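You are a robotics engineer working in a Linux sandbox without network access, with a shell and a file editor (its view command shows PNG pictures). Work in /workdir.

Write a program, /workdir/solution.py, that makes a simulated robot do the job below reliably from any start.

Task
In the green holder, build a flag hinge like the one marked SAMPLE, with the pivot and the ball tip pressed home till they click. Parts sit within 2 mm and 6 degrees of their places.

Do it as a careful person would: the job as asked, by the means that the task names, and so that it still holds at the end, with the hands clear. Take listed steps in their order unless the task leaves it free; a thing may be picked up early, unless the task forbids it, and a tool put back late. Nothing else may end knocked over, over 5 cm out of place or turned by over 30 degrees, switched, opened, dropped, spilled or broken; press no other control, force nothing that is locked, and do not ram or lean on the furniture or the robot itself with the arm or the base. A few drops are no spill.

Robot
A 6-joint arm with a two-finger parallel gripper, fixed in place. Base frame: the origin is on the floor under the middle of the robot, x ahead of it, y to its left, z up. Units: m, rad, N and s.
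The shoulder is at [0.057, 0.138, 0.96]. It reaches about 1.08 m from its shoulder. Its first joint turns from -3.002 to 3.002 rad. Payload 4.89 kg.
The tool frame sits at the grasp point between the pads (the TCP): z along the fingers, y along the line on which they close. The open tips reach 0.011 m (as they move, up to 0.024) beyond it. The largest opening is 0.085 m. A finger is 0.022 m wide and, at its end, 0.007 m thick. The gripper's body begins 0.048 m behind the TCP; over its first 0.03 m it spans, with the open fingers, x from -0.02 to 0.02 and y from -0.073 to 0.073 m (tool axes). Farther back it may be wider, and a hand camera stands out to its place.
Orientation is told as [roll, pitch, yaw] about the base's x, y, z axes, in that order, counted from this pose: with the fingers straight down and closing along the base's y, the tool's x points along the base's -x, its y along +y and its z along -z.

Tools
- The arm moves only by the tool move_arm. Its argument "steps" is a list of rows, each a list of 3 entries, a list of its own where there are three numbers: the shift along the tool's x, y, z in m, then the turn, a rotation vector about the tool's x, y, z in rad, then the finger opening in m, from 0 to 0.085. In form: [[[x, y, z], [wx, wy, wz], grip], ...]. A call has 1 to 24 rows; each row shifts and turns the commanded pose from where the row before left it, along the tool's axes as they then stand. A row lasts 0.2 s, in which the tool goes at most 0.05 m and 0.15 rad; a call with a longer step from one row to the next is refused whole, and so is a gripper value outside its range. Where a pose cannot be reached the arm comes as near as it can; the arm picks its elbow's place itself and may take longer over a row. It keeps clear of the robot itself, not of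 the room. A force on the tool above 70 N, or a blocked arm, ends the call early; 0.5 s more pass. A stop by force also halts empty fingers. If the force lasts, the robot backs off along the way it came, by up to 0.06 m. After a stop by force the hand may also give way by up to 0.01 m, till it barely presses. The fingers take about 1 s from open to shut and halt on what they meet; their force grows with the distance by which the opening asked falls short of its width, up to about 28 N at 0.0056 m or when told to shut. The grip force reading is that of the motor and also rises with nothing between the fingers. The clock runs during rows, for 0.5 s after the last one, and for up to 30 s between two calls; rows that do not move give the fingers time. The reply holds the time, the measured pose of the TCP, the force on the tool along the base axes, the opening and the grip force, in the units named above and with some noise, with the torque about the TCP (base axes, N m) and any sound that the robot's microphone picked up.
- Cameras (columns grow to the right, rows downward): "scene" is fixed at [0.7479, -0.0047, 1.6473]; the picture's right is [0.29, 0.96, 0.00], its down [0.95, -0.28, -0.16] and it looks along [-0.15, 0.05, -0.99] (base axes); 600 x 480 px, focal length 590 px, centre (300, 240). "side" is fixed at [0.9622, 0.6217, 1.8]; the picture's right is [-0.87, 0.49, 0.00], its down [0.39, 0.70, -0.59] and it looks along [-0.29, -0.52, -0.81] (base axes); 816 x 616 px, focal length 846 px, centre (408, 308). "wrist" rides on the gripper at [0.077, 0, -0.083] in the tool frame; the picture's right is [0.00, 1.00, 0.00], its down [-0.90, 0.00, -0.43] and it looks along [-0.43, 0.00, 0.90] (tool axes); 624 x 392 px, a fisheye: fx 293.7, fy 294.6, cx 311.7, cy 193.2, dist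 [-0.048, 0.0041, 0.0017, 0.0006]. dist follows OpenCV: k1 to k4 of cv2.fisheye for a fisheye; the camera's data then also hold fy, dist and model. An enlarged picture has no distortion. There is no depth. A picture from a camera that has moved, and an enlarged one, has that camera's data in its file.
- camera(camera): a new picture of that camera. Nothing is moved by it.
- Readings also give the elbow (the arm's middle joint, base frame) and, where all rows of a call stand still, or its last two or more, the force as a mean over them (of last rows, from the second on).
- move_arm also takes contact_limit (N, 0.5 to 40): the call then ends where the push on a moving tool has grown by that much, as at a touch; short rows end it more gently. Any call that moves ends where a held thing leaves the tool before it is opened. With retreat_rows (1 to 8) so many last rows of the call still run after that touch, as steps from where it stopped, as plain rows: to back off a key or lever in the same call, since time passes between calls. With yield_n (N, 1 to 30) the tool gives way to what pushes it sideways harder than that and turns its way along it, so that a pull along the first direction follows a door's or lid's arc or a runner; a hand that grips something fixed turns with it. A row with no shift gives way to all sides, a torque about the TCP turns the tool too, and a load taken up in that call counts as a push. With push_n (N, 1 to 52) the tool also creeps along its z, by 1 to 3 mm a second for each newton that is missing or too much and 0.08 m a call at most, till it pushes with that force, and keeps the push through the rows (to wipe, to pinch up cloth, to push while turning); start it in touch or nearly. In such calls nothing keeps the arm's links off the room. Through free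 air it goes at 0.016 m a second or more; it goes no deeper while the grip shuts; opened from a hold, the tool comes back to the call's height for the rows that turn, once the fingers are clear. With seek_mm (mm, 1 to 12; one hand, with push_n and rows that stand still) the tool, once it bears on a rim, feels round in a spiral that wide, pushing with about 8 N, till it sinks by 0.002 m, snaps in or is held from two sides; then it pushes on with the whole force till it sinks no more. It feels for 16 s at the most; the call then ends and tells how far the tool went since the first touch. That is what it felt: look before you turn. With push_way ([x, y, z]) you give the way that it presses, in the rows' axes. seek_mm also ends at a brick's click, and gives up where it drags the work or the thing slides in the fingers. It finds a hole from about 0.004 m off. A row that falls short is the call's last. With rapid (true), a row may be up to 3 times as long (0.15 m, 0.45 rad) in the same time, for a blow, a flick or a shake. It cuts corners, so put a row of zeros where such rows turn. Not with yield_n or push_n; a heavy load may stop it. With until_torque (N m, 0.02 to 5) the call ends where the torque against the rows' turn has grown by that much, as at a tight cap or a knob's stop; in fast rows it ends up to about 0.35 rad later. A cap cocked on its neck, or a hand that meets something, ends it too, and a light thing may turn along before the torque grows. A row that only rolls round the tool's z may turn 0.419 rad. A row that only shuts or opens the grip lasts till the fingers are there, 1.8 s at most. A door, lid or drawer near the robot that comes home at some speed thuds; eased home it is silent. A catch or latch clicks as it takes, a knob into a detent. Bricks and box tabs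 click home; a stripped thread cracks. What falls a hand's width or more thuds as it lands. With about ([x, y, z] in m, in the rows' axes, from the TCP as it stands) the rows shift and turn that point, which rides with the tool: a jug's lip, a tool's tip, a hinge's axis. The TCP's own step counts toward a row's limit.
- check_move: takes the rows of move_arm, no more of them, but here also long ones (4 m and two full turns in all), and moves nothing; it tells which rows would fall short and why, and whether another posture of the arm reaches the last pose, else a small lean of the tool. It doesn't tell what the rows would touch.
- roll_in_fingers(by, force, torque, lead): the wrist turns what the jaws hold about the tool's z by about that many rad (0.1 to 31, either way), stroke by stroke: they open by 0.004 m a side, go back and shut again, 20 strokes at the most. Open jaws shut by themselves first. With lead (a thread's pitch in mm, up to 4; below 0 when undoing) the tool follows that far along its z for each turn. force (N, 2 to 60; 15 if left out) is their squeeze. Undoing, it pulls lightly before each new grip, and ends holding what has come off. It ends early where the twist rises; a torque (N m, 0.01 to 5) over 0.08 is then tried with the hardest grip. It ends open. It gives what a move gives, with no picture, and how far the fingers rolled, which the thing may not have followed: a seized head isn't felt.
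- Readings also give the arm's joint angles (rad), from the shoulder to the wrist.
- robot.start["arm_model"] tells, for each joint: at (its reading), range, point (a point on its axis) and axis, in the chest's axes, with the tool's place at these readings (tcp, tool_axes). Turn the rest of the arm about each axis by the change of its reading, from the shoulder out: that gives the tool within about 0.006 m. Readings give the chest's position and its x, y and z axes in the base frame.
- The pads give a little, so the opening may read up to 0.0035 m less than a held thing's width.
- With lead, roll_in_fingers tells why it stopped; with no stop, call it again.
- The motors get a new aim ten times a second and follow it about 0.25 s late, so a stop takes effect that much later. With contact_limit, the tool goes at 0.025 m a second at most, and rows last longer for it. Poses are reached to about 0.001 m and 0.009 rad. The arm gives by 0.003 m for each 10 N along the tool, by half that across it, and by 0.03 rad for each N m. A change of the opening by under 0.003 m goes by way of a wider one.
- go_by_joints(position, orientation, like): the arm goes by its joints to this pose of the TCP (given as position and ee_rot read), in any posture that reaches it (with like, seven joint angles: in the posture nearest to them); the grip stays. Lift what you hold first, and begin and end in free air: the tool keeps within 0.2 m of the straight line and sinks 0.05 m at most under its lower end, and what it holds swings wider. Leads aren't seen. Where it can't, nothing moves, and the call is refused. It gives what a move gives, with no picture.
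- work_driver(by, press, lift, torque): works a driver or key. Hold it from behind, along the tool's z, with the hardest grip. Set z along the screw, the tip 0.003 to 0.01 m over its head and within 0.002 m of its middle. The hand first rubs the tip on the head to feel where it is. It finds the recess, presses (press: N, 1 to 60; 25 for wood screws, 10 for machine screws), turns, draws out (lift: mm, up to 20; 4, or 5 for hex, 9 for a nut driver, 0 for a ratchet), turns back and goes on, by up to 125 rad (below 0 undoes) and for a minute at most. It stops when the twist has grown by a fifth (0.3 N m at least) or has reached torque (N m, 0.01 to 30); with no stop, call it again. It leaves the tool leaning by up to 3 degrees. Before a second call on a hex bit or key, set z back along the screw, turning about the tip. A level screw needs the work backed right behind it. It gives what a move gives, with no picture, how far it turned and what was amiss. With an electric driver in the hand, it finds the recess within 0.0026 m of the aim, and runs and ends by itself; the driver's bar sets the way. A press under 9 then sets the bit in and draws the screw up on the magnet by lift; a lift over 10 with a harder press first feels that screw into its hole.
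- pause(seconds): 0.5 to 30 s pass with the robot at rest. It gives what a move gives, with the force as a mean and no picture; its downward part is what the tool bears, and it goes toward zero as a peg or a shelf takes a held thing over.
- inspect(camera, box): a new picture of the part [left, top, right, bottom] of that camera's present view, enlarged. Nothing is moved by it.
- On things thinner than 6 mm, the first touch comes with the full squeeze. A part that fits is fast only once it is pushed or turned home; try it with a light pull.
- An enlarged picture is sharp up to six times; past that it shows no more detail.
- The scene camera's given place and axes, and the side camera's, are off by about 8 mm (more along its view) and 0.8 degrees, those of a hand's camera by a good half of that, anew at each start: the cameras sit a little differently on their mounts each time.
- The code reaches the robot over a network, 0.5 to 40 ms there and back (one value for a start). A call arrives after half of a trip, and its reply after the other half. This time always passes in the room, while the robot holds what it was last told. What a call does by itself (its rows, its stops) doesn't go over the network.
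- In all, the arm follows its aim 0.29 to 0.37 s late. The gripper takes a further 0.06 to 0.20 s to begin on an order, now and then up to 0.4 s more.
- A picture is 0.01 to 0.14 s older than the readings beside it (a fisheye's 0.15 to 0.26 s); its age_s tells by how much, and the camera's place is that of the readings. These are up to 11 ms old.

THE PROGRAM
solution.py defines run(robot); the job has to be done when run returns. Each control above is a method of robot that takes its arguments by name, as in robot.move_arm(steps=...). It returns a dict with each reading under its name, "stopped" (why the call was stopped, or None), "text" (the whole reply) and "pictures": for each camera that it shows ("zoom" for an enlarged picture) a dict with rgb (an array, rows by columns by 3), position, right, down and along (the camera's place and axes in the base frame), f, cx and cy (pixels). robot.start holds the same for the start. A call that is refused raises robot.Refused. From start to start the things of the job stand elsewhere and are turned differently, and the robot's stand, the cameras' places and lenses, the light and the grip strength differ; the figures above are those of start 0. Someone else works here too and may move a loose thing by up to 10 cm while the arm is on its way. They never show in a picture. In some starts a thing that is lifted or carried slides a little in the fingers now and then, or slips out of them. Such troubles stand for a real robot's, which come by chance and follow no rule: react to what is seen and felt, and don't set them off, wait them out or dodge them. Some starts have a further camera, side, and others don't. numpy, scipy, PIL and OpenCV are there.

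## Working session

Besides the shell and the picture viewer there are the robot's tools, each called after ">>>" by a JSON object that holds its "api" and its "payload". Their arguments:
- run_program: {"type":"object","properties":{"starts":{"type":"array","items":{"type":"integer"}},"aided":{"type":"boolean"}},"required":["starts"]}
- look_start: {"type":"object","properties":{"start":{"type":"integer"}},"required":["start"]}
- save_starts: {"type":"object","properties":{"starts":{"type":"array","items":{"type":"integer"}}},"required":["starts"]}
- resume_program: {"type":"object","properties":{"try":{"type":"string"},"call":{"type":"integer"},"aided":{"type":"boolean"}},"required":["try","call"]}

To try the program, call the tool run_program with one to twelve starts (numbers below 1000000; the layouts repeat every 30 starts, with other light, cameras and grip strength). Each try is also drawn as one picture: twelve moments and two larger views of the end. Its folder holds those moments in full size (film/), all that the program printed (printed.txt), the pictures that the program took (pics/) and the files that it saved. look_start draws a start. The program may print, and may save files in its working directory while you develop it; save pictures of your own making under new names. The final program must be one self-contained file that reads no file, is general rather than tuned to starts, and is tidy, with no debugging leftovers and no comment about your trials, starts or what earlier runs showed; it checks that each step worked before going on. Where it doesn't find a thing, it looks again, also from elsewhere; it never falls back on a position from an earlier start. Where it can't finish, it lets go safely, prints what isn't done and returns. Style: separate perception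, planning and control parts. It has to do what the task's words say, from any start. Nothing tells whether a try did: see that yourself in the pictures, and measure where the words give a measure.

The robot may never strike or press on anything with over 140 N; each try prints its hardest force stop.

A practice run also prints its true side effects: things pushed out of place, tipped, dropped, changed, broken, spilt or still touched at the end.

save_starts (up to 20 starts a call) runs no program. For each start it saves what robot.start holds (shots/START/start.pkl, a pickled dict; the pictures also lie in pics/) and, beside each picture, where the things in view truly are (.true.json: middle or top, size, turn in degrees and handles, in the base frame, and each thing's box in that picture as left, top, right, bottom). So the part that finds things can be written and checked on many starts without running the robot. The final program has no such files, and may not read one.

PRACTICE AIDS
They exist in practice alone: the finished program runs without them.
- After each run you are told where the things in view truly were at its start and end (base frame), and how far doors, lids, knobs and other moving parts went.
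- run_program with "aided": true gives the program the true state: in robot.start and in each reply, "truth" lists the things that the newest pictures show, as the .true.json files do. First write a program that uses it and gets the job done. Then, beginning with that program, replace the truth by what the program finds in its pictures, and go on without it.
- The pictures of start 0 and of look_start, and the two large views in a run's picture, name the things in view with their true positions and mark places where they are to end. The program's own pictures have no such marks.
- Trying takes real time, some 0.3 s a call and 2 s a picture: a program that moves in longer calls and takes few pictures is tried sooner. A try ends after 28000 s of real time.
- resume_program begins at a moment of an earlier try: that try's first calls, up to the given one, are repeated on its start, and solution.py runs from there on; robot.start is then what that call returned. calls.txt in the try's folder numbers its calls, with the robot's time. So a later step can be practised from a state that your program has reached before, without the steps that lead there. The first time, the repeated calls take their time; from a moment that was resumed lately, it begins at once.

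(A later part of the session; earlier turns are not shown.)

```bash
cd /workdir; cat dev/s04_plan.py dev/s05_arm.py
```

```text
# ======================================================================================
# Planning: what the arm reaches, what the hand keeps clear of, grasps and paths
# ======================================================================================

SHOULDER = np.array([0.06, 0.0, 0.96])
UPPER_ARM, FOREARM, SIDE_STEP, WRIST_LINK, TOOL_LENGTH = 0.425, 0.392, 0.134, 0.1, 0.242
JOINT_RADIUS = 0.068    # of a ball round each of the wrist's joints
ROLL_LIMIT = 2.95
HOVER = 0.032           # how far over its place a carried part is looked at
FINGERS_DOWN = np.diag([-1.0, 1.0, -1.0])


class Posture:
    """The arm, elbow up, with its TCP at a point and its fingers along a direction."""

    def __init__(self, point, direction):
        self.point, self.direction = point, direction
        wrist = point - TOOL_LENGTH * direction - SHOULDER
        swing = heading(wrist) - np.arcsin(SIDE_STEP / max(np.hypot(*wrist[:2]), SIDE_STEP))
        out, side = level(swing), level(swing + np.pi / 2)
        self.link = unit(np.cross(direction, side))
        forearm_end = wrist - WRIST_LINK * self.link - SIDE_STEP * side
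        span = np.linalg.norm(forearm_end)
        self.slack = UPPER_ARM + FOREARM - span
        self.joints = SHOULDER + np.array([wrist, wrist - WRIST_LINK * self.link, forearm_end])
        bend = np.arccos(np.clip((span ** 2 + FOREARM ** 2 - UPPER_ARM ** 2) / (2 * span * FOREARM), -1, 1))
        forearm_pitch = np.arctan2(forearm_end @ out, forearm_end[2]) + bend
        wrist_bend = forearm_pitch - np.arctan2(-self.link[2], self.link @ out)
        self.reachable = (self.slack > 0.008 and span > 0.3 and -1.0 < wrist_bend < 3.3
                          and abs(direction @ side) < 0.95)

    def roll_of(self, tool):
        """The last joint's angle for a tool pose."""
        return float(np.arctan2(np.cross(-self.link, tool[:3, 0]) @ self.direction, -self.link @ tool[:3, 0]))

    def tool_at(self, roll):
        return pose(frame(self.direction, -self.link) @ turn(roll * EZ), self.point)


def posture(tool):
    return Posture(tool[:3, 3], tool[:3, 2])


def roll(tool):
    return posture(tool).roll_of(tool)


def reachable(tool):
    return posture(tool).reachable and abs(roll(tool)) < ROLL_LIMIT


def aimed(point, yaw, lean=0.0):
    """The tool at a point, fingers down, turned by yaw and then leant about its closing line."""
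    return pose(turn(yaw * EZ) @ FINGERS_DOWN @ turn(lean * EY), point)


def sweep(start, end, stride=0.04, swing=0.13):
    """Poses on a straight way from start to end that keeps the last joint within its range."""
    rolls = roll(start), roll(end)
    angle = abs(rolls[1] - rolls[0]) + angle_between(start[:3, 2], end[:3, 2])
    count = max(1, int(np.ceil(max(gap(start, end)[0] / stride, angle / swing))))
    while True:
        poses = [start]
        for share in np.arange(1, count + 1) / count:
            direction, point = ((1 - share) * start[:3, 2:] + share * end[:3, 2:]).T
            poses.append(Posture(point, unit(direction)).tool_at(np.dot(rolls, [1 - share, share])))
        if count > 200 or max(gap(a, b)[1] for a, b in itertools.pairwise(poses)) <= swing:
            return poses[1:]
        count += 1 + count // 5


class Room:
    """The bench top and the things on it, as far as they are in the way."""

    def __init__(self, height, bodies):
        self.height = height
        self.points = np.concatenate([np.zeros((0, 3)), *(body.skin() for body in bodies)])

    def clearance(self, body, above=-np.inf):
        """How far a body is from the things, counting only their parts above a height."""
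        near = np.linalg.norm(self.points - body.middle, axis=1) < body.radius + 0.03
        near &= self.points[:, 2] > above
        return float(body.distance(self.points[near]).min(initial=0.03))

    def top(self, point):
        """The height of what stands close round a point."""
        near = np.linalg.norm((self.points - point)[:, :2], axis=1) < 0.018
        return float(self.points[near, 2].max(initial=self.height))

    def is_clear(self, body, margin):
        return body.skin()[:, 2].min() > self.height + margin and self.clearance(body) > margin

    def admits(self, tool, opening, margin, held=None):
        """Whether the arm reaches the pose with the hand, the wrist and what is held all clear."""
        if not reachable(tool):
            return False
        joints = posture(tool).joints
        if joints[:, 2].min() < self.height + JOINT_RADIUS + 0.02:
            return False
        if np.linalg.norm(self.points[:, None] - joints, axis=2).min(initial=1) < JOINT_RADIUS + 0.01:
            return False
        return self.is_clear(hand(tool, opening), margin) and (not held or self.is_clear(held.within(tool), margin))


def lowest(tool, opening, held):
    """The height of the lowest point of the hand and of what it holds."""
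    bodies = [hand(tool, opening)] + ([held.within(tool)] if held else [])
    return min(body.skin()[:, 2].min() for body in bodies)


def plan_way(room, start, end, opening, held=None):
    """Legs (lists of poses) from start to end: up, across above the things, and down."""
    def raised(tool, level_):
        rise = room.height + level_ - lowest(tool, opening, held)
        while rise > 0 and not reachable(shifted(tool, rise * EZ)):
            rise -= 0.01
        return shifted(tool, max(rise, 0) * EZ)

    def drawn_in(tool, level_):
        point = raised(tool, level_)[:3, 3] * [1, 1, 0]
        high = shifted(tool, max(room.height + level_ - lowest(tool, opening, held), 0) * EZ)
        for _ in range(12):
            if not reachable(high):
                high = shifted(high, -0.02 * unit(point))
        return high

    short_hop = gap(start, end)[0] < 0.12
    for margin, level_ in itertools.product((0.015, 0.004), ([0] if short_hop else []) + [0.13, 0.2, 0.27]):
        corners = [start, raised(start, level_), drawn_in(start, level_),
                   drawn_in(end, level_), raised(end, level_), end]
        legs = [sweep(a, b) for a, b in itertools.pairwise(corners) if max(gap(a, b)) > 1e-4]
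        fine = [p for a, b in itertools.pairwise(corners) for p in sweep(a, b, 0.015)]
        if all(room.admits(p, opening, min(margin, 0.3 * min(gap(p, start)[0], gap(p, end)[0])), held)
               for p in fine if gap(p, start)[0] > 0.01):
            return legs
    raise Trouble("no free way for the arm")


def viewpoint(target, yaw, lean, distance, aside=0.0):
    """The tool pose from which the camera sees a target above the fingers, aside of the middle."""
    tool = aimed(target, yaw, lean)
    return shifted(tool, -tool[:3, :3] @ carry(NOMINAL_MOUNT, distance * unit([aside, -0.08, 1])))


def plan_view(room, target, yaw, distance, lean=0.0, aside=0.0, floor=0.0):
    """A free viewpoint as near to the wished one as can be, with the hand floor above the bench."""
    options = itertools.product((0, -0.15, 0.15, -0.3, 0.3, -0.45, 0.45), (0, 0.4, -0.4, 0.8, -0.8), (0, 0.04, 0.08))
    for more_lean, more_yaw, farther in sorted(options, key=lambda o: 2 * abs(o[0]) + abs(o[1]) + 8 * o[2]):
        tool = viewpoint(target, yaw + more_yaw, lean + more_lean, distance + farther, aside)
        if (posture(tool).slack > 0.025 and lowest(tool, WIDEST, None) > room.height + floor
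                and room.admits(tool, WIDEST, 0.015)):
            return tool
    raise Trouble("no free place to look from")


# How far above a standing part's lower end the finger tips come, mm.
PINCH_HEIGHT = {SHORT: 22, LONG: 20, PIVOT: 66, WASHER: -5, RACE: -3.5, TIP: 2.5}
# How far from a lying part's lower end the lowest corner of the pads comes, mm.
CORNER_HEIGHT = {SHORT: 41, LONG: 41, PIVOT: 68, WASHER: 2, RACE: 6, TIP: 11}

# Where the finger tips take the long wing's leaf to turn it, in the wing's frame, mm.
LEAF_GRIP = np.array([60, 0, 30])


class Grasp:
    """The tool's pose in a part's frame, the part's width there, and what it costs to use.

    In a snug grasp the fingers, opened no more than they must, go on until they touch.
    """

    def __init__(self, tool, width, cost, snug=False):
        self.tool, self.width, self.cost, self.snug = tool, width, cost, snug
        self.opening = width + (5 if snug else 12) * MM


def thickness(shape):
    return (10 if shape is PIVOT else 20) * MM


def stands(part):
    return tilt(part.pose) < 0.6


def pinches(part, floor):
    """Grasps across a standing part's axis that keep the finger tips above the height floor."""
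    width, wish = thickness(part.shape), PINCH_HEIGHT[part.shape] * MM
    depth = max(wish, floor + MM - part.at[2])
    if part.shape in WINGS:
        yaws = [(side + off, 0.5 * abs(off)) for side in (0, np.pi) for off in (0, -0.25, 0.25, -0.45, 0.45)]
    else:
        yaws = [(yaw, 0.0) for yaw in np.arange(24) * np.pi / 12]
    for (yaw, cost), lean in itertools.product(yaws, (0, -0.15, 0.15, -0.3, 0.3, -0.45, 0.45)):
        low_side = -np.sign(lean) * PAD * MM
        rotation = aimed((0, 0, 0), yaw, lean)[:3, :3]
        aside = abs(lean) * low_side
        rise = abs(np.sin(lean)) * abs(low_side - aside)
        tool = pose(rotation, (depth + rise) * EZ - rotation @ [aside, 0, finger_reach(width)])
        yield Grasp(tool, width, cost + 2 * abs(lean), snug=depth > wish + 2 * MM)


def side_pinches(room, part, leans, heights):
    """Grasps across a lying part's axis, with the hand leant toward the end that belongs on top.

    The fingers go as far past the axis as the bench, the boards and the part's own leaf allow.
    """
    width = thickness(part.shape)
    rolls = np.arange(-16, 17) * 0.05 if part.shape in WINGS else (0, -0.2, 0.2, -0.45, 0.45)
    for roll_, lean, height, side in itertools.product(rolls, leans, np.array(heights) * MM, (1, -1)):
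        out = level(heading(part.pose[2, :3]) + roll_)
        rotation = frame(-np.cos(lean) * out - np.sin(lean) * EZ, side * EZ)
        corner = rotation @ [side * np.sign(lean) * PAD * MM, 0, finger_reach(width)]
        for depth in np.array([9, 7, 5.5, 4.5, 4, 3.5, 3, 2.5, 2]) * MM:
            grasp = Grasp(pose(rotation, height * EZ - depth * out - corner), width, 8 * MM / depth, snug=True)
            shut, opened = hand(grasp.tool, width + 2 * MM), hand(part.pose @ grasp.tool, grasp.opening)
            if (part.shape.distance(shut.skin()).min() > 0 and room.is_clear(opened, 0)):
                yield grasp
                break


def clasps(part):
    """Grasps on the two ends of a lying wing's knuckle."""
    for roll_, side in itertools.product((0, -0.3, 0.3), (1, -1)):
        out = level(heading(part.pose[2, :3]) + roll_)
        rotation = frame(-out, side * np.cross(out, EZ))
        tool = pose(rotation, KNUCKLE / 2 * MM * EZ + (finger_reach(KNUCKLE * MM) - 5 * MM) * out)
        yield Grasp(tool, KNUCKLE * MM, abs(roll_))


def standoff(part, grasp, clear):
    """The grasp's tool pose, drawn back until the hand is clear above the part."""
    tool = part.pose @ grasp.tool
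    back = (part.skin()[:, 2].max() + clear - lowest(tool, grasp.opening, None)) / -tool[2, 2]
    while back > 0 and not reachable(shifted(tool, -back * tool[:3, 2])):
        back -= 0.01
    return shifted(tool, -back * tool[:3, 2])


def ease(room, tool, opening, back, above):
    """The cost of coming to a tool pose from one that is shifted by back; infinite if it cannot be."""
    way = [shifted(tool, share * back) for share in (0, 0.3, 0.6, 1)]
    if not all(room.admits(p, opening, 0) for p in way):
        return np.inf
    clearance = min(room.clearance(hand(p, opening), above) for p in way)
    return (1.2 * max(0, 1 - clearance / (7 * MM)) + 0.6 * max(0, 1 - posture(way[-1]).slack / 0.04)
            + 0.3 * max(0, abs(roll(tool)) - 2.4))


class Place:
    """Poses, each with a cost, at which a part may be set down, and the height where it enters."""

    def __init__(self, poses, entry):
        self.poses, self.entry = poses, entry


def seat_of(holder, shape, height):
    return Body(shape, holder.pose @ pose(turn(np.pi * EZ * (shape is LONG)), height * MM * EZ))


def place_in_hinge(seat, floor):
    """The place of a part whose seat lies over the holder's floor at the given height."""
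    yaws = [0] if seat.shape in WINGS else np.arange(24) * np.pi / 12
    entry = {SHORT: HOLDER_WALL, PIVOT: KNUCKLE}.get(seat.shape, BORE_FLOOR + PIVOT_LENGTH)
    return Place([(0.0, seat.pose @ pose(turn(yaw * EZ))) for yaw in yaws], floor + entry * MM)


def place_on_bench(room, holder, stances, near):
    """Free spots on the bench between the holder and the robot, for a part in one of the stances.

    A lying part is to point at the robot with its upper end, as it can then be stood up.
    """
    along, inward = holder.pose[:3, 0], -holder.pose[:3, 1] * np.sign(holder.pose[:3, 1] @ holder.at)
    spots = []
    for x, y in itertools.product(np.arange(-8, 10) * 0.04, (0.02, 0.06, 0.1, 0.14)):
        at = np.array([*(holder.at + x * along + y * inward)[:2], room.height])
        free = np.linalg.norm((room.points - at)[:, :2], axis=1).min() - stances[0].radius
        if free > 0.012:
            spots.append((15 * max(0, 0.05 - free) + 2 * np.linalg.norm((at - near)[:2]), at))
    spots = sorted(spots, key=lambda spot: spot[0])[:14]
    poses = [(cost, pose(turn(yaw * EZ), at) @ stance.pose) for cost, at in spots
             for stance in stances for yaw in np.arange(24) * np.pi / 12]
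    return Place([(cost, p) for cost, p in poses if p[2, 2] > 0.9 or p[:3, 2] @ inward > 0.7], room.height)


def letting_go(held, target, opening):
    """The tool pose at which a part is let go. A ring slides the last bit, as the fingers stick out."""
    tool = target @ inverse(held.pose)
    if held.shape in RINGS:
        tool = shifted(tool, max(0, target[2, 3] + 1.5 * MM - lowest(tool, opening, None)) * EZ)
    return tool


def cheapest(options, more_cost, enough):
    """The (cost, item) with the lowest sum of its given cost and a further, dearly computed one.

    The search ends early when enough items have proved possible.
    """
    found = [(np.inf, None)]
    for cost, item in sorted(options, key=lambda option: option[0]):
        if cost >= found[0][0] or len(found) > enough:
            break
        cost += more_cost(item)
        if np.isfinite(cost):
            found = sorted([*found, (cost, item)], key=lambda option: option[0])
    return found[0]


def plan_placing(room, held, opening, place, near):
    """The cheapest (cost, pose of the part) for setting the held part down at a place."""
    def lowering(target):
        rise = place.entry - Body(held.shape, target).skin()[:, 2].min() + HOVER
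        return ease(room, letting_go(held, target, opening), opening, rise * EZ, room.height + 0.012)

    options = [(cost + 0.08 * abs(roll(tool) - roll(near)), target) for cost, target in place.poses
               for tool in [target @ inverse(held.pose)] if reachable(tool)]
    return cheapest(options, lowering, 5)


def plan_grasp(room, part, grasps, place, start):
    """The cheapest grasp with which the part can be both picked up and set down at a place."""
    def handling(grasp):
        tool = part.pose @ grasp.tool
        cost = ease(room, tool, grasp.opening, -0.06 * tool[:3, 2], part.skin()[:, 2].min() + MM)
        if np.isfinite(cost):
            cost += plan_placing(room, Body(part.shape, inverse(grasp.tool)), grasp.opening, place, tool)[0]
        return cost

    options = [(grasp.cost + 0.08 * abs(roll(tool) - roll(start)), grasp) for grasp in grasps
               for tool in [part.pose @ grasp.tool] if reachable(tool) and reachable(shifted(tool, 0.05 * EZ))]
    return cheapest(options, handling, 12)[1]


def plan_handling(room, holder, part, goal, start):
    """A grasp and a place for a part: the goal if that can be, else a spot from which it can."""
    def on_bench(rotations):
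        return place_on_bench(room, holder, [rested(part.shape, r) for r in rotations], part.middle)

    def options():
        if stands(part):
            yield list(pinches(part, room.height)), goal
            yield list(pinches(part, room.height)), on_bench([np.eye(3)])
            return
        leans = (0.25, 0.35, 0.45) if part.shape in WINGS else (0.6, 0.72, 0.84)
        grasps = list(side_pinches(room, part, leans, [CORNER_HEIGHT[part.shape]]))
        yield grasps, on_bench([np.eye(3)]) if part.shape in WINGS else goal
        length = part.shape.skin[:, 2].max() / MM
        grasps += side_pinches(room, part, (0, -0.3, 0.3), length * np.array([0.5, 0.3, 0.7]))
        grasps += clasps(part) if part.shape in WINGS else []
        lying = [body.pose[:3, :3] for body in resting(part.shape) if abs(body.pose[2, 2]) < 0.3][::2]
        yield grasps, on_bench(lying or [np.eye(3)])

    for grasps, place in options():
        grasp = plan_grasp(room, part, grasps, place, start)
        if grasp:
            return grasp, place
    raise Trouble(f"there is no way to take hold of the {part.shape.name}")

# ======================================================================================
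# Control: the arm and the gripper
# ======================================================================================

CREEP = 0.45 * MM       # how far a pushing tool goes through free air, for each row and newton
SCATTER = 0.45 * MM     # how far from its aim the tool comes to rest
GIVE = 0.3 * MM         # how far the arm gives for each newton along the tool


class Arm:
    """Moves the tool by poses in the base frame, and keeps the newest readings.

    Rows count from the pose that the motors were last told, the aim, and every move ends a
    little off it by chance. So the aim is tracked apart from the measured pose of the tool.
    """

    def __init__(self, robot):
        self.robot = robot
        self.heard = ""
        self._read(robot.start)
        self.aim, self.aim_variance = self.tool, SCATTER ** 2
        self.order = min(self.opening, WIDEST)      # the opening that the fingers are told

    def _read(self, reply):
        rotation = Rotation.from_euler("xyz", reply["ee_rot"]).as_matrix() @ FINGERS_DOWN
        self.tool = pose(rotation, reply["position"])
        self.opening = reply["gripper_width"]
        self.force = np.array(reply.get("mean force", reply["force"]))
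        self.stopped = reply["stopped"]

    def call(self, control, **arguments):
        """Calls one of the robot's controls, and notes what was heard meanwhile."""
        try:
            reply = getattr(self.robot, control)(**arguments)
        except self.robot.Refused as refusal:
            raise Trouble(f"the robot refused a call: {refusal}") from refusal
        self.heard += str(reply.get("heard") or "")
        return reply

    def _track_aim(self, told, pushed):
        """Updates the aim after a call that was to end at the pose told."""
        distance, angle = gap(self.aim, told)
        miss = self.tool[:3, 3] - told[:3, 3]
        twist = gap(self.tool, told)[1]
        share = 1 if twist > 0.025 else 0.3 if angle > 0.004 else 0
        rotation = between(told, self.tool, share)[:3, :3]
        if self.stopped or pushed:
            self.aim, self.aim_variance = pose(rotation, self.tool[:3, 3] - GIVE * self.force), (2 * MM) ** 2
            return
        variance = self.aim_variance + (0.2 * MM + 0.006 * distance) ** 2 + max(0, np.linalg.norm(miss) - 1.5 * MM) ** 2
        share = variance / (variance + SCATTER ** 2) if distance > MM else 0
        self.aim, self.aim_variance = pose(rotation, told[:3, 3] + share * miss), (1 - share) * variance

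    def follow(self, poses, rest=0, **options):
        """Runs through the poses, a row each, then stands for some rows. False if stopped."""
        poses = [self.aim, *poses]
        poses += poses[-1:] * rest
        steps = [inverse(a) @ b for a, b in itertools.pairwise(poses)]
        rows = [[s[:3, 3].tolist(), turn_vector(s[:3, :3]).tolist(), self.order] for s in steps]
        for first in range(0, len(rows), 24):
            self._read(self.call("move_arm", steps=rows[first:first + 24], **options))
            if self.stopped or first + 24 >= len(rows):
                self._track_aim(poses[min(first + 24, len(rows))], "push_n" in options)
                return not self.stopped

    def travel(self, legs):
        """Runs through legs in free air, with a row of rest at each corner."""
        if not self.follow([p for leg in legs for p in leg + leg[-1:]], rest=2):
            raise Trouble(f"the arm was stopped on its way: {self.stopped}")

    def move(self, goal, stride=0.04):
        self.travel([sweep(self.aim, goal, stride)])

    def shift(self, by, stride=0.02):
        self.move(shifted(self.aim, by), stride)

    def rise(self, by):
        """Goes up by a height, and toward the robot as far as the reach calls for."""
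        if by > 0:
            goal = shifted(self.aim, by * EZ)
            for _ in range(15):
                if not reachable(goal):
                    goal = shifted(goal, -0.01 * unit(goal[:3, 3] * [1, 1, 0]))
            self.move(goal, 0.02)

    def holds(self, part):
        return self.order == 0 and self.opening > thickness(part.shape) - 4 * MM

    def align(self, point, goal, tolerance):
        """Steps up and down until a point in the tool frame stands plumb over the goal."""
        for attempt in range(16):
            if np.linalg.norm((goal - carry(self.tool, point))[:2]) < tolerance * (1 + attempt / 12):
                break
            expected = self.aim[:3, 3] + self.tool[:3, :3] @ point
            self.shift(goal - expected + (1 - attempt % 2) * 2 * MM * EZ)

    def push(self, way, force, rows):
        """Creeps along a direction, which keeps the tool's place sideways, and pushes with a force."""
        if not self.follow([], rest=rows, push_n=force, push_way=(way @ self.aim[:3, :3]).tolist()):
            raise Trouble(f"the arm was stopped while pushing: {self.stopped}")

    def creep(self, way, length, force):
        """Creeps on by a length or until it gets no further; returns what is left of the length."""
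        end, left, before = self.tool[:3, 3] @ way + length, length, np.inf
        while left > 0.7 * MM and before - left > 0.4 * MM:
            gentle = force if left > 6 * MM else min(force, 2.5)
            self.push(way, gentle, int(np.clip((left - 2 * MM) / (CREEP * gentle), 2, 20)))
            before, left = left, end - self.tool[:3, 3] @ way
        return left

    @property
    def clicks(self):
        """How many snap joints have been heard to take, less those heard to come apart."""
        return self.heard.count("snap") + self.heard.count("click") - self.heard.count("pop")

    def grip(self, opening):
        self.order = float(np.clip(opening, 0, WIDEST))
        self.follow([], rest=4)
```

```bash
cd /workdir; cat dev/s06_job.py; cat dev/x_dev.py dev/x_p.py dev/x_drop.py
```

```text
# ======================================================================================
# The job
# ======================================================================================

USUAL_BENCH = 0.75      # where the search for the bench top begins
ATTEMPTS = 16           # how often the bench is looked over anew after a mishap
SWEEPS = ((0.83, 0.38), (0.72, 0.38), (0.87, 0.3))     # distance from the robot, height of the hand
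LEAF_TOLERANCE = np.radians(2.5)


class Job:
    """Keeps track of what stands where, and builds the hinge part by part."""

    def __init__(self, robot):
        self.arm = Arm(robot)
        self.eyes = Eyes(robot, self.arm)
        self.height = USUAL_BENCH
        self.holder = None
        self.fixtures = []      # the holder and the sample
        self.loose = []         # boards, and parts that are not built in yet
        self.built = []         # the hinge so far, from the bottom up
        self.held = None        # the part in the hand, in the tool frame
        self.felt = False       # whether the next part was felt to go into its place
        self.surveys = 0
        self.first_views = []   # the bench when it was first looked over,
        self.first_found = []   # and the loose things on it then

    def things(self, without=None):
        return [body for body in (*self.fixtures, *self.loose, *self.built) if body is not without]

    def room(self, without=None):
        return Room(self.height, self.things(without))

    def go(self, tool):
        self.arm.travel(plan_way(self.room(), self.arm.aim, tool, self.arm.opening, self.held))

    def rise_to(self, height):
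        """Lifts the hand, with what it holds, to a height above the bench."""
        self.arm.rise(self.height + height - lowest(self.arm.tool, self.arm.opening, self.held))

    def look_at(self, point, radius, yaw, lean):
        self.go(plan_view(self.room(), point, yaw, 0.22, lean, floor=0.1))
        return self.eyes.look(point, radius)

    # ---- finding things ----

    def overview(self, bearing, distance, height):
        """A view of the bench from above, at a bearing and a distance from the robot."""
        point = distance * level(bearing) + self.height * EZ
        self.go(aimed(point - 0.07 * level(bearing) + height * EZ, bearing))
        return self.eyes.look(point, 0.225)

    def find_holder(self, distance, height):
        """Sweeps the bench from above until the holder is found."""
        views = []
        for bearing in (0, -0.25, 0.25, 0.5, -0.5, 0.75, -0.75, 1.0, -1.0, 1.25, -1.25):
            views.append(self.overview(bearing, distance, height))
            layers = Layers(views[-3:], 0.85 * level(bearing) + self.height * EZ, 0.35)
            holder = surest(borne_out(views, layers.guesses(HOLDER, 3), [], 0.4))
            if holder and len(views) > 1:
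                return holder
        raise Trouble("the green holder was not found")

    def calibrate(self, holder):
        """Measures the holder and the camera's mount from several sides."""
        out, room = heading(holder.at), Room(self.height, [])
        views, holders = [], []
        for yaw, lean, aside in ((0, -0.3, 0), (0, 0.3, 0.25), (1.3, 0, -0.3), (2.4, -0.2, 0.2),
                                 (-1.3, 0, 0.3), (-2.4, -0.2, -0.2)):
            self.go(plan_view(room, holder.middle, out + yaw, 0.3, lean, aside, floor=0.18))
            view = self.eyes.look(holder.middle, 0.07)
            guess = best_shift([view], holder, lattice((0.02, 0.02, 0.008), 1.3 * MM, view.eye[:3, :3]))
            seen = fit([view], guess, Doubt(0.01, 0.03))
            if seen.quality > 0.45:
                views.append(view)
                holders.append(seen)
        if len(views) < 4:
            raise Trouble("the holder could not be measured")
        self.holder = calibrate(views, holders, self.eyes.mount)
        self.height = self.holder.at[2] - HOLDER_FLOOR * MM
        self.fixtures = [self.holder]

    def missing(self):
        """The shapes that should be lying about and have not been found, the plainest first."""
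        order = [PARTS_BOARD, PEG_BOARD, LONG, SHORT, PIVOT, RACE, WASHER, TIP]
        shapes = [PARTS_BOARD, PEG_BOARD, *(shape for shape, _ in HINGE[len(self.built):])]
        for body in self.loose:
            shapes.remove(body.shape)
        return sorted(shapes, key=order.index)

    def look_closer(self, hint):
        """The part that is near a hint, in whatever pose close views from three sides show it."""
        centre, half, others = np.array([*hint.middle[:2], self.height]), hint.radius + 0.035, self.things()
        views = [self.look_at(hint.middle, half, heading(centre) + side, -0.1) for side in (-0.9, 0, 0.9)]
        guesses = Layers(views, centre, half, self.first_views).poses(hint.shape, 12, others)
        found = surest(borne_out(views, guesses, others, 0.35, self.first_views))
        return found and find_again(views, found, others)

    def find(self, shape, views, layers):
        """A missing thing: at its usual place, at its first one, or wherever else it shows."""
        others, enough = self.things(), 0.55 if shape in ROUND else 0.42
        usual = [place for board in self.loose if board.shape is PARTS_BOARD
                 for place in places_on(views, board, shape, others)]
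        found = surest(borne_out(views, usual, others, 0.5))
        if found:
            return found
        first = [body for body in self.first_found if body.shape is shape]
        guesses = layers.guesses(shape, 8, others)
        found = surest(borne_out(views, first, others, enough + 0.1)
                       + borne_out(views, guesses, others, 0.7 if first and shape in PARTS else enough, self.first_views))
        for hint in sorted(guesses, key=lambda guess: -guess.quality)[:2 * (shape in PARTS)]:
            found = found or self.look_closer(hint)
        return found

    def search(self, views):
        """Adds the missing things that the views show."""
        centre = self.holder.at - 0.06 * level(heading(self.holder.at)) - HOLDER_FLOOR * MM * EZ
        layers = Layers(views, centre, np.abs(self.holder.pose[:2, :2]) @ [0.58, 0.3], self.first_views)
        if len(self.fixtures) == 1 and not self.first_views:
            sample = surest(borne_out(views, layers.guesses(SAMPLE, 6), self.fixtures, 0.4))
            self.fixtures += [sample] if sample else []
        for shape in self.missing():
            found = self.find(shape, views, layers)
            self.loose += [found] if found else []

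    def take_stock(self):
        """Looks over the bench until the boards and the loose parts are all found."""
        out, views = heading(self.holder.at), []
        for distance, height in SWEEPS:
            self.surveys += 1
            bearings = out + np.array([-0.56, -0.33, -0.11, 0.11, 0.33]) + 0.11 * (self.surveys % 2 == 0)
            if heading(self.arm.tool[:3, 3]) > out:
                bearings = bearings[::-1]
            views += [self.overview(bearing, distance, height) for bearing in bearings]
            self.search(views)
            if not self.missing():
                if not self.first_views:
                    self.first_views = views[:5]
                    self.first_found = [Body(body.shape, body.pose) for body in self.loose]
                return

    # ---- checking the hinge ----

    def next_seat(self):
        return seat_of(self.holder, *HINGE[len(self.built)])

    def look_over(self, seat):
        """The part that is at or over a seat in the hinge, in two slanted views; else None."""
        out = heading(self.holder.pose[:3, 1] * np.sign(self.holder.pose[:3, 1] @ self.holder.at))
        sides = (0.7, -0.7) if self.arm.tool[:3, 1] @ level(out) < 0 else (-0.7, 0.7)
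        views = [self.look_at(seat.middle + 0.02 * EZ, seat.radius + 0.04, out + side, -0.25) for side in sides]
        return find_over(views, seat, [body for body in (*self.fixtures, *self.built)
                                       if gap(body.pose, seat.pose)[0] > 0 or body.shape is not seat.shape])

    def has_clicked(self):
        """Whether one snap joint more has been heard to take than the hinge has so far."""
        return self.arm.clicks > sum(body.shape in PRESSED for body in self.built)

    def review(self):
        """Looks whether the next part is in the hinge, and presses it home if it needs that.

        A part that is caught over its seat counts as loose again.
        """
        seat = self.next_seat()
        seen = self.look_over(seat)
        done = seen and is_over(seen, seat, 3 * MM)
        if seat.shape in PRESSED:
            if seen and is_over(seen, seat, 8 * MM) and not self.has_clicked():
                self.press_home(seen)
                seen = self.look_over(seat)
            done = self.has_clicked() or (seen and is_over(seen, seat, 2 * MM))
        if done:
            self.built.append(seat)
        elif seen:
            self.loose.append(seen)
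        self.felt = self.felt and not done and not seen

    def true_up(self):
        """Sees to it that the long wing's leaf lies opposite the short one."""
        index = [shape for shape, _ in HINGE].index(LONG)
        seat = seat_of(self.holder, *HINGE[index])
        for _ in range(4):
            seen = self.look_over(seat)
            if seen is None:
                raise Trouble("the long wing is not seen in the hinge")
            if angle_between(seen.pose[:3, 0], seat.pose[:3, 0]) < LEAF_TOLERANCE:
                self.built[index] = seat
                return
            self.built[index] = Body(LONG, pose(frame(EZ, seen.pose[:3, 0]), seat.at))
            self.swing(self.built[index], seat)
            self.built[index] = seat
        raise Trouble("the long wing does not stay opposite the short one")

    # ---- picking up ----

    def check_surroundings(self, view):
        """Follows small shifts of the loose things in a view; larger ones call for a new survey."""
        for body in self.loose:
            skin = body.skin()
            if np.mean(view.inside(view.project(skin)) & view.unhidden(skin, ())) > 0.7:
                seen = find_again([view], body, self.things(without=body))
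                if seen is None:
                    raise Trouble(f"the {body.shape.name} is not where it was")
                if np.hypot(*(seen.middle - body.middle)[:2]) > 2.5 * MM:
                    body.pose = shifted(seen.pose, (body.middle - seen.middle) * EZ)

    def locate(self, part, views):
        """Adds a close view of a part to the views, and measures the part in them."""
        views.append(self.eyes.look(part.middle, part.radius + 0.008))
        seen = find_again(views, part, self.things(without=part))
        if seen is None:
            raise Trouble(f"the {part.shape.name} is not where it was")
        part.pose = seen.pose

    def approach(self, part, goal):
        """Comes up to a part, measures it on the way, and returns a grasp and a place for it."""
        grasp, place = plan_handling(self.room(part), self.holder, part, goal, self.arm.aim)
        planned_for, views = part.pose, []
        self.arm.order = grasp.opening + 0.02
        self.go(standoff(part, grasp, 0.08))
        self.check_surroundings(self.eyes.look(part.middle, 0.1))
        self.locate(part, views)
        distance, angle = gap(part.pose, planned_for)
        if grasp.snug or distance > 4 * MM or angle > 0.15:
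            grasp, place = plan_handling(self.room(part), self.holder, part, goal, self.arm.aim)
            self.arm.order = grasp.opening + 0.02
        self.go(standoff(part, grasp, 0.012))
        self.locate(part, views)
        return grasp, place

    def pick_up(self, part, grasp):
        """Takes hold of a part and lifts it off whatever it sits on."""
        self.arm.order = grasp.opening
        tool, before = part.pose @ grasp.tool, standoff(part, grasp, 0.004)
        self.arm.move(before)
        tips = finger_reach(grasp.opening) * EZ
        self.arm.align(tips, carry(before, tips), (0.45 if grasp.snug else 0.7) * MM)
        length, beyond = (tool[:3, 3] - self.arm.tool[:3, 3]) @ tool[:3, 2], 2.5 * MM * grasp.snug
        if self.arm.creep(tool[:3, 2], length + beyond, 5) - beyond > 2 * MM:
            raise Trouble(f"the fingers met something beside the {part.shape.name}")
        self.arm.grip(0)
        if not -4 * MM < self.arm.opening - grasp.width < 2.5 * MM:
            raise Trouble(f"the fingers missed the {part.shape.name}")
        self.loose = [body for body in self.loose if body is not part]
        self.held = part.within(inverse(self.arm.tool))
        self.arm.shift(max(self.room().top(part.at) + 0.012 - part.at[2], 0.035) * EZ, 0.01)

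    # ---- setting down ----

    def measure_held(self):
        body = self.held.within(self.arm.tool)
        seen = find_held(self.eyes.look(body.middle, body.radius + 0.02), self.held)
        if seen is None:
            raise Trouble(f"the {body.shape.name} is not seen in the fingers")
        self.held = seen

    def line_up(self, place, offset, measured):
        """Brings the held part to just over a place; returns the pose that it is to take there."""
        shape, opening = self.held.shape, self.arm.opening + 0.01
        for attempt in range(5):
            _, target = plan_placing(self.room(), self.held, opening, place, self.arm.aim)
            if target is None:
                break
            rise = place.entry - Body(shape, target).skin()[:, 2].min()
            hover = shifted(target, (rise + HOVER) * EZ) @ inverse(self.held.pose)
            distance, angle = gap(self.arm.tool, hover)
            if (measured or attempt) and distance < 0.012 and angle < 0.12:
                over = shifted(target, (rise + 0.004) * EZ + offset)
                self.arm.move(over @ inverse(self.held.pose))
                self.arm.align(self.held.at, over[:3, 3], (0.35 if shape is SHORT else 0.5) * MM)
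                return target
            self.go(hover)
            self.measure_held()
        raise Trouble(f"there is no way to set the {shape.name} down")

    def set_down(self, place):
        """Lowers the held part until it is at its place, and lifts it for a new try if it catches."""
        shape = self.held.shape
        for attempt, nudge in enumerate((0, 0, 1.2, -1.2, 2.2, -2.2)):
            offset = nudge * MM * unit(self.arm.tool[:3, 0] * [1, 1, 0])
            if shape is SHORT:
                offset = (nudge / 3 - 0.6) * MM * self.holder.pose[:3, 0]
            target = self.line_up(place, offset, measured=attempt > 0)
            start = self.arm.tool[2, 3]
            length = start - letting_go(self.held, target, self.arm.opening + 0.01)[2, 3]
            beyond = 0 if shape in RINGS else 4 * MM
            left = self.arm.creep(-EZ, length + beyond, 5) - beyond
            if left < (8 if shape in PRESSED else 2) * MM:
                return Body(shape, target)
            self.arm.shift((start + HOVER - 0.004 - self.arm.tool[2, 3]) * EZ, 0.01)
            self.measure_held()
        raise Trouble(f"the {shape.name} does not go into its place")

    def press(self, forces):
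        """Pushes down, ever harder, until a little after the click or until the fingers slide on."""
        start = self.arm.tool[2, 3]
        for force in forces:
            clicked = self.has_clicked()
            self.arm.push(-EZ, force, 6)
            if clicked or self.arm.tool[2, 3] < start - 9 * MM:
                break
        self.arm.push(-EZ, 2, 4)

    def press_home(self, part):
        """Presses on top of a part in the hinge with the shut fingers."""
        top = np.array([*self.holder.at[:2], part.skin()[:, 2].max()])
        tips = finger_reach(0) * EZ
        self.arm.order = 0
        self.go(aimed(top + 0.025 * EZ + tips, heading(top)))
        self.arm.align(tips, top + 0.015 * EZ, 0.6 * MM)
        if self.arm.creep(-EZ, self.arm.tool[2, 3] - tips[2] - top[2] + 4 * MM, 5) > MM:
            self.press((10, 15, 20, 25, 30, 30))
        self.arm.rise(0.03)
        self.arm.grip(0.03)

    def swing(self, wing, seat):
        """Takes the long wing's leaf between the fingers and turns it about the pivot to its seat."""
        grip = min((aimed(LEAF_GRIP * MM + finger_reach(0) * EZ, yaw) for yaw in (0, np.pi)),
                   key=lambda tool: abs(roll(seat.pose @ tool)))
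        self.arm.order = 0.024
        self.go(shifted(wing.pose @ grip, 0.05 * EZ))
        if self.arm.creep(-EZ, 0.05, 5) > 3 * MM:
            raise Trouble("the fingers met something beside the long wing's leaf")
        self.arm.grip(0.006)
        self.arm.travel([[between(wing.pose, seat.pose, share) @ grip for share in np.linspace(0, 1, 12)]])
        self.arm.grip(0.016)
        self.arm.shift(0.05 * EZ)

    def release(self, body):
        """Opens the fingers a little and draws them up until they are clear of the part."""
        self.arm.grip(self.arm.opening + 0.01)
        self.held = None
        top = max(body.skin()[:, 2].max(), self.room().top(body.at))
        self.arm.shift(max(top + 0.012 - lowest(self.arm.tool, self.arm.opening, None), 0.02) * EZ)

    def add_next(self):
        """Takes the next part to the hinge, or to a spot from which it can be taken there."""
        seat = self.next_seat()
        if self.felt and seat.shape in self.missing():
            self.felt = False       # it went in, and it is nowhere else
            self.built.append(seat)
            return
        parts = [body for body in self.loose if body.shape is seat.shape]
        if not parts:
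            raise Trouble(f"the {seat.shape.name} was not found")
        part, goal = max(parts, key=lambda body: body.at[2]), place_in_hinge(seat, self.holder.at[2])
        grasp, place = self.approach(part, goal)
        self.pick_up(part, grasp)
        placed = self.set_down(place)
        self.felt = place is goal
        if self.felt and seat.shape in PRESSED:
            self.press((8, 12, 15, 15))
        self.release(placed)
        if place is not goal:
            self.loose.append(placed)
            return
        self.review()
        if self.felt:
            raise Trouble(f"the {seat.shape.name} is not seen in the hinge")

    # ---- the whole ----

    def clear_hand(self):
        """Sets down what the hand still holds, opens it, and draws it up out of the way."""
        if self.held and self.arm.holds(self.held):
            try:
                self.rise_to(0.14)
                stance = rested(self.held.shape, np.eye(3))
                spot = place_on_bench(self.room(), self.holder, [stance], self.arm.tool[:3, 3])
                self.release(self.set_down(spot))
            except Trouble:
                self.arm.creep(-EZ, 0.2, 5)
        self.held = None
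        self.arm.grip(max(self.arm.opening + 0.01, 0.03))
        self.rise_to(0.14)

    def take_bearings(self, attempt):
        """Frees the hand and finds out where everything is now."""
        self.clear_hand()
        self.loose = []
        if self.holder is None:
            self.arm.grip(WIDEST)
            self.calibrate(self.find_holder(*SWEEPS[attempt % len(SWEEPS)]))
        elif len(self.built) < len(HINGE):
            self.review()
        if len(self.built) < len(HINGE):
            self.take_stock()

    def build(self):
        for _ in range(3 * len(HINGE)):
            if len(self.built) == len(HINGE):
                self.true_up()
                return
            self.add_next()
        raise Trouble("the parts do not stay in their places")

    def do(self):
        """Builds the hinge, looking anew after each mishap; returns whether it is finished."""
        for attempt in range(ATTEMPTS):
            try:
                self.take_bearings(attempt)
                self.build()
                return True
            except Trouble as trouble:
                print(f"Mishap: {trouble}.")
        return False

    def withdraw(self):
        try:
            self.clear_hand()
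            self.rise_to(0.25)
        except Trouble as trouble:
            print(f"The hand could not be drawn back: {trouble}.")


def run(robot):
    job = Job(robot)
    finished = job.do()
    job.withdraw()
    if finished:
        print("The hinge is built.")
    else:
        left = [shape.name for shape, _ in HINGE[len(job.built):]]
        print("Not done:", "fitting the " + ", ".join(left) if left else "the check of the long wing's leaf")


# ---- development logging (not part of the final file) ----
import time as _time, pickle as _pickle, re as _re
_print = print
_LOG = []
def print(*a): note(*a)
def note(*a):
    _LOG.append(" ".join(map(str, a)))
    with open("log.txt", "a") as f: f.write(_LOG[-1] + "\n")
_QUIET = True
def show(b): return f"{b.shape.name} {np.round(b.at*1e3,1).tolist()} ax {np.round(b.pose[:3,2],3).tolist()} yaw {np.degrees(heading(b.pose[:3,0])):.1f} q {b.quality:.2f}"
_VIEWS = []; _FITS = []
class _Spy:
    def __init__(s, robot): s.r = robot; s.start = robot.start; s.Refused = robot.Refused; s.n = 0
    def __getattr__(s, name):
        f = getattr(s.r, name)
        def call(**kw):
            r = f(**kw); s.n += 1
            if name != "inspect":
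                opts = " ".join(f"{k}={v}" for k, v in kw.items() if k not in ("steps", "push_way"))
                extra = {k: v for k, v in r.items() if k not in ("text", "pictures", "stopped", "clock", "position", "ee_rot", "force", "torque", "gripper_width", "grip_force", "joint angles", "elbow", "chest position", "chest axes", "mean force", "truth", "stops so far", "joints allow a turn about the tool's z of")}
                note(f"   #{s.n} t{r.get('clock')} {name.replace('move_arm','')}[{len(kw.get('steps', []))}] {opts or ''} p{np.round(np.array(r.get('position'))*1e3,1).tolist()} F{r.get('mean force', r.get('force'))} w{r.get('gripper_width')} g{r.get('grip_force')} {r['stopped'] or ''} {extra or ''}")
            else: note(f"   #{s.n} view {len(_VIEWS)} rss {_rss()}")
            return r
        return call
_look = Eyes.look
def _look2(s, *a):
    v = _look(s, *a); v.index = len(_VIEWS); _VIEWS.append(dict(jpg=cv2.imencode(".png", v.rgb)[1], f=v.f, cx=v.centre[0] + .5, cy=v.centre[1] + .5, tool=v.tool, w=v.opening)); _MOUNT[:] = [v.mount]; _dump(); return v
_MOUNT = []
def _dump(always=False):
    if always or len(_VIEWS) % 5 == 3 or True: _pickle.dump(dict(views=_VIEWS, fits=_FITS, mount=_MOUNT[0].pose if _MOUNT else None), open("views.pkl", "wb"))
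Eyes.look = _look2
_fit = fit
def fit(views, start, doubt, others=(), **kw):
    b = _fit(views, start, doubt, others, **kw)
    if len(kw.get("reaches", [0])) and kw.get("reaches", [0])[0] < 4:
        _LAST.append(b)
    return b
_LAST = []
def _finder(name):
    f = globals()[name]
    def g(views, body, *a):
        _LAST.clear(); r = f(views, body, *a); vs = views if isinstance(views, list) else [views]
        b = max(_LAST, key=lambda x: x.quality) if r is None else r.within(vs[0].tool) if name == "find_held" else r
        ref = body.within(vs[0].tool) if name == "find_held" else body
        note("      " + name, [v.index for v in vs], "NONE" if r is None else "", show(b), "moved", np.round((b.at - ref.at) * 1e3, 1).tolist(), f"{np.degrees(gap(b.pose, ref.pose)[1]):.0f}deg")
        _FITS.extend((v.index, b.shape.name, b.pose.copy(), v.outline(b, a[0] if a else ())[1]) for v in vs)
        return r
    globals()[name] = g
for _n in ("find_again", "find_held", "find_over"): _finder(_n)
def _wrap(name):
    f = getattr(Job, name)
    def g(s, *a, **k):
        t = _time.process_time()
        note(">", name, *[x.name if isinstance(x, Shape) else show(x) for x in a if isinstance(x, (Shape, Body))])
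        try: r = f(s, *a, **k)
        except Trouble as e:
            if not getattr(e, 'noted', 0): note('!!', e); e.noted = 1
            raise
        if name == "search":
            for b in s.things(): note("      ", show(b))
        if name == "calibrate":
            e = inverse(NOMINAL_MOUNT) @ s.eyes.mount.pose; note("      mount", np.round(e[:3, 3] * 1e3, 2), np.round(np.degrees(turn_vector(e[:3, :3])), 2), show(s.holder))
        if _time.process_time() - t > 3: note("<", name, f"{_time.process_time() - t:.0f}s")
        return r
    setattr(Job, name, g)
for _n in [n for n in vars(Job) if n not in ("things", "room", "go", "overview", "missing", "find", "rise_to", "next_seat", "look_at", "look_over", "locate", "has_clicked", "build", "do") and not n.startswith("_") and callable(getattr(Job, n))]: _wrap(_n)
_plan_handling = plan_handling
def plan_handling(room, holder, part, goal, start):
    t = _time.process_time(); g, p = _plan_handling(room, holder, part, goal, start)
    T = part.pose @ g.tool
    note("      plan", "goal" if p is goal else "bench", f"cost {g.cost:.2f} snug {g.snug} tool z {np.round(T[:3,2],2).tolist()} y {np.round(T[:3,1],2).tolist()} {_time.process_time()-t:.1f}s")
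    return g, p
_run = run
def run(robot):
    import faulthandler; faulthandler.enable(open("fault.txt", "w"))
    try:
        _run(_Spy(robot))
    finally:
        _dump(True)
        _print(_LOG[-1][:200])
DROP_CHANCE = (1, 0, 0, 0, 0, 1, 1)

# dev stress test: let parts fall on the way
_rng = np.random.default_rng(int(_time.time() * 1000) % 2**32)
_DROP = {k: _rng.random() < p for k, p in enumerate(DROP_CHANCE)}
_go = Job.go
def _go2(s, tool):
    k = len(s.built)
    if s.held and _DROP.get(k) and gap(s.arm.aim, tool)[0] > 0.08:
        _DROP[k] = False
        rows = [p for leg in plan_way(s.room(), s.arm.aim, tool, s.arm.opening, s.held) for p in leg + leg[-1:]]
        cut = min(int(_rng.integers(2, max(3, len(rows) - 3))), 21)
        poses = [s.arm.aim, *rows[:cut + 3]]
        steps = [inverse(a) @ b for a, b in itertools.pairwise(poses)]
        r = [[q[:3, 3].tolist(), turn_vector(q[:3, :3]).tolist(), 0.0 if i < cut else s.arm.opening + 0.005] for i, q in enumerate(steps)]
        s.arm._read(s.arm.call("move_arm", steps=r)); s.arm._track_aim(poses[-1], True); s.arm.order = 0; s.held = None
        note("DROP", k, "row", cut, "of", len(rows), np.round(poses[cut][:3, 3], 3))
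        raise Trouble("dropped for a test")
    return _go(s, tool)
Job.go = _go2
_tb = Job.take_bearings
def _tb2(s, attempt):
    tail = [l for l in _LOG if l.startswith("Mishap")][-2:]
    if len(tail) == 2 and tail[0] == tail[1] and "test" not in tail[0] and "fingers" not in tail[0] and "held" not in tail[0]:
        raise Trouble(tail[0][8:-1])
    return _tb(s, attempt)
Job.take_bearings = _tb2
```

```bash
cd /workdir; ls runs | tail -20; ls runs/018_start10 runs/018_start14; cat dev/lg.sh dev/sum.sh; cat runs/018_start10/printed.txt | head -20
```

```text
014_start11
014_start2
014_start21
014_start4
015_start1
015_start12
015_start21
015_start3
015_start4
015_start5
016_start1
016_start5
017_start6
017_start7
017_start8
017_start9
018_start10
018_start13
018_start14
018_start15
runs/018_start10:
calls.txt
fault.txt
film
film.png
log.txt
pics
printed.txt
solution.py
views.pkl

runs/018_start14:
calls.txt
fault.txt
film
film.png
log.txt
pics
printed.txt
solution.py
views.pkl
#!/bin/bash
# usage: lg.sh RUN [from-pattern]  -> condensed log without the moves
cat /workdir/runs/$1/log.txt | grep -vE "^   #[0-9]+ view" | grep -E "^[>!<]|heard|stopped|      (plan|held|mount)|^      (fit|  ?[a-z])|^[a-z]" | cut -c1-190
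#!/bin/bash
# usage: sum.sh RUNPREFIX  -> troubles and doubtful fits of each start
for d in /workdir/runs/$1_start*; do echo "== ${d##*/}: $(grep -c '^   #' $d/log.txt) calls, $(grep -o "heard': '[a-z, ]*" $d/log.txt | cut -c10- | tr '\n' ' ')"
grep -E "^DROP|^!!|^Trace|plan bench|^> press_home|^> swing|NONE| q 0\.[0-5].*moved|moved.*[^0-9]([5-9]|[1-9][0-9])\.[0-9][],]" $d/log.txt | sed -E 's/ ax \[[^]]*\]//; s/^ +//' | cut -c1-140; done
Not done: fitting the ball tip
```

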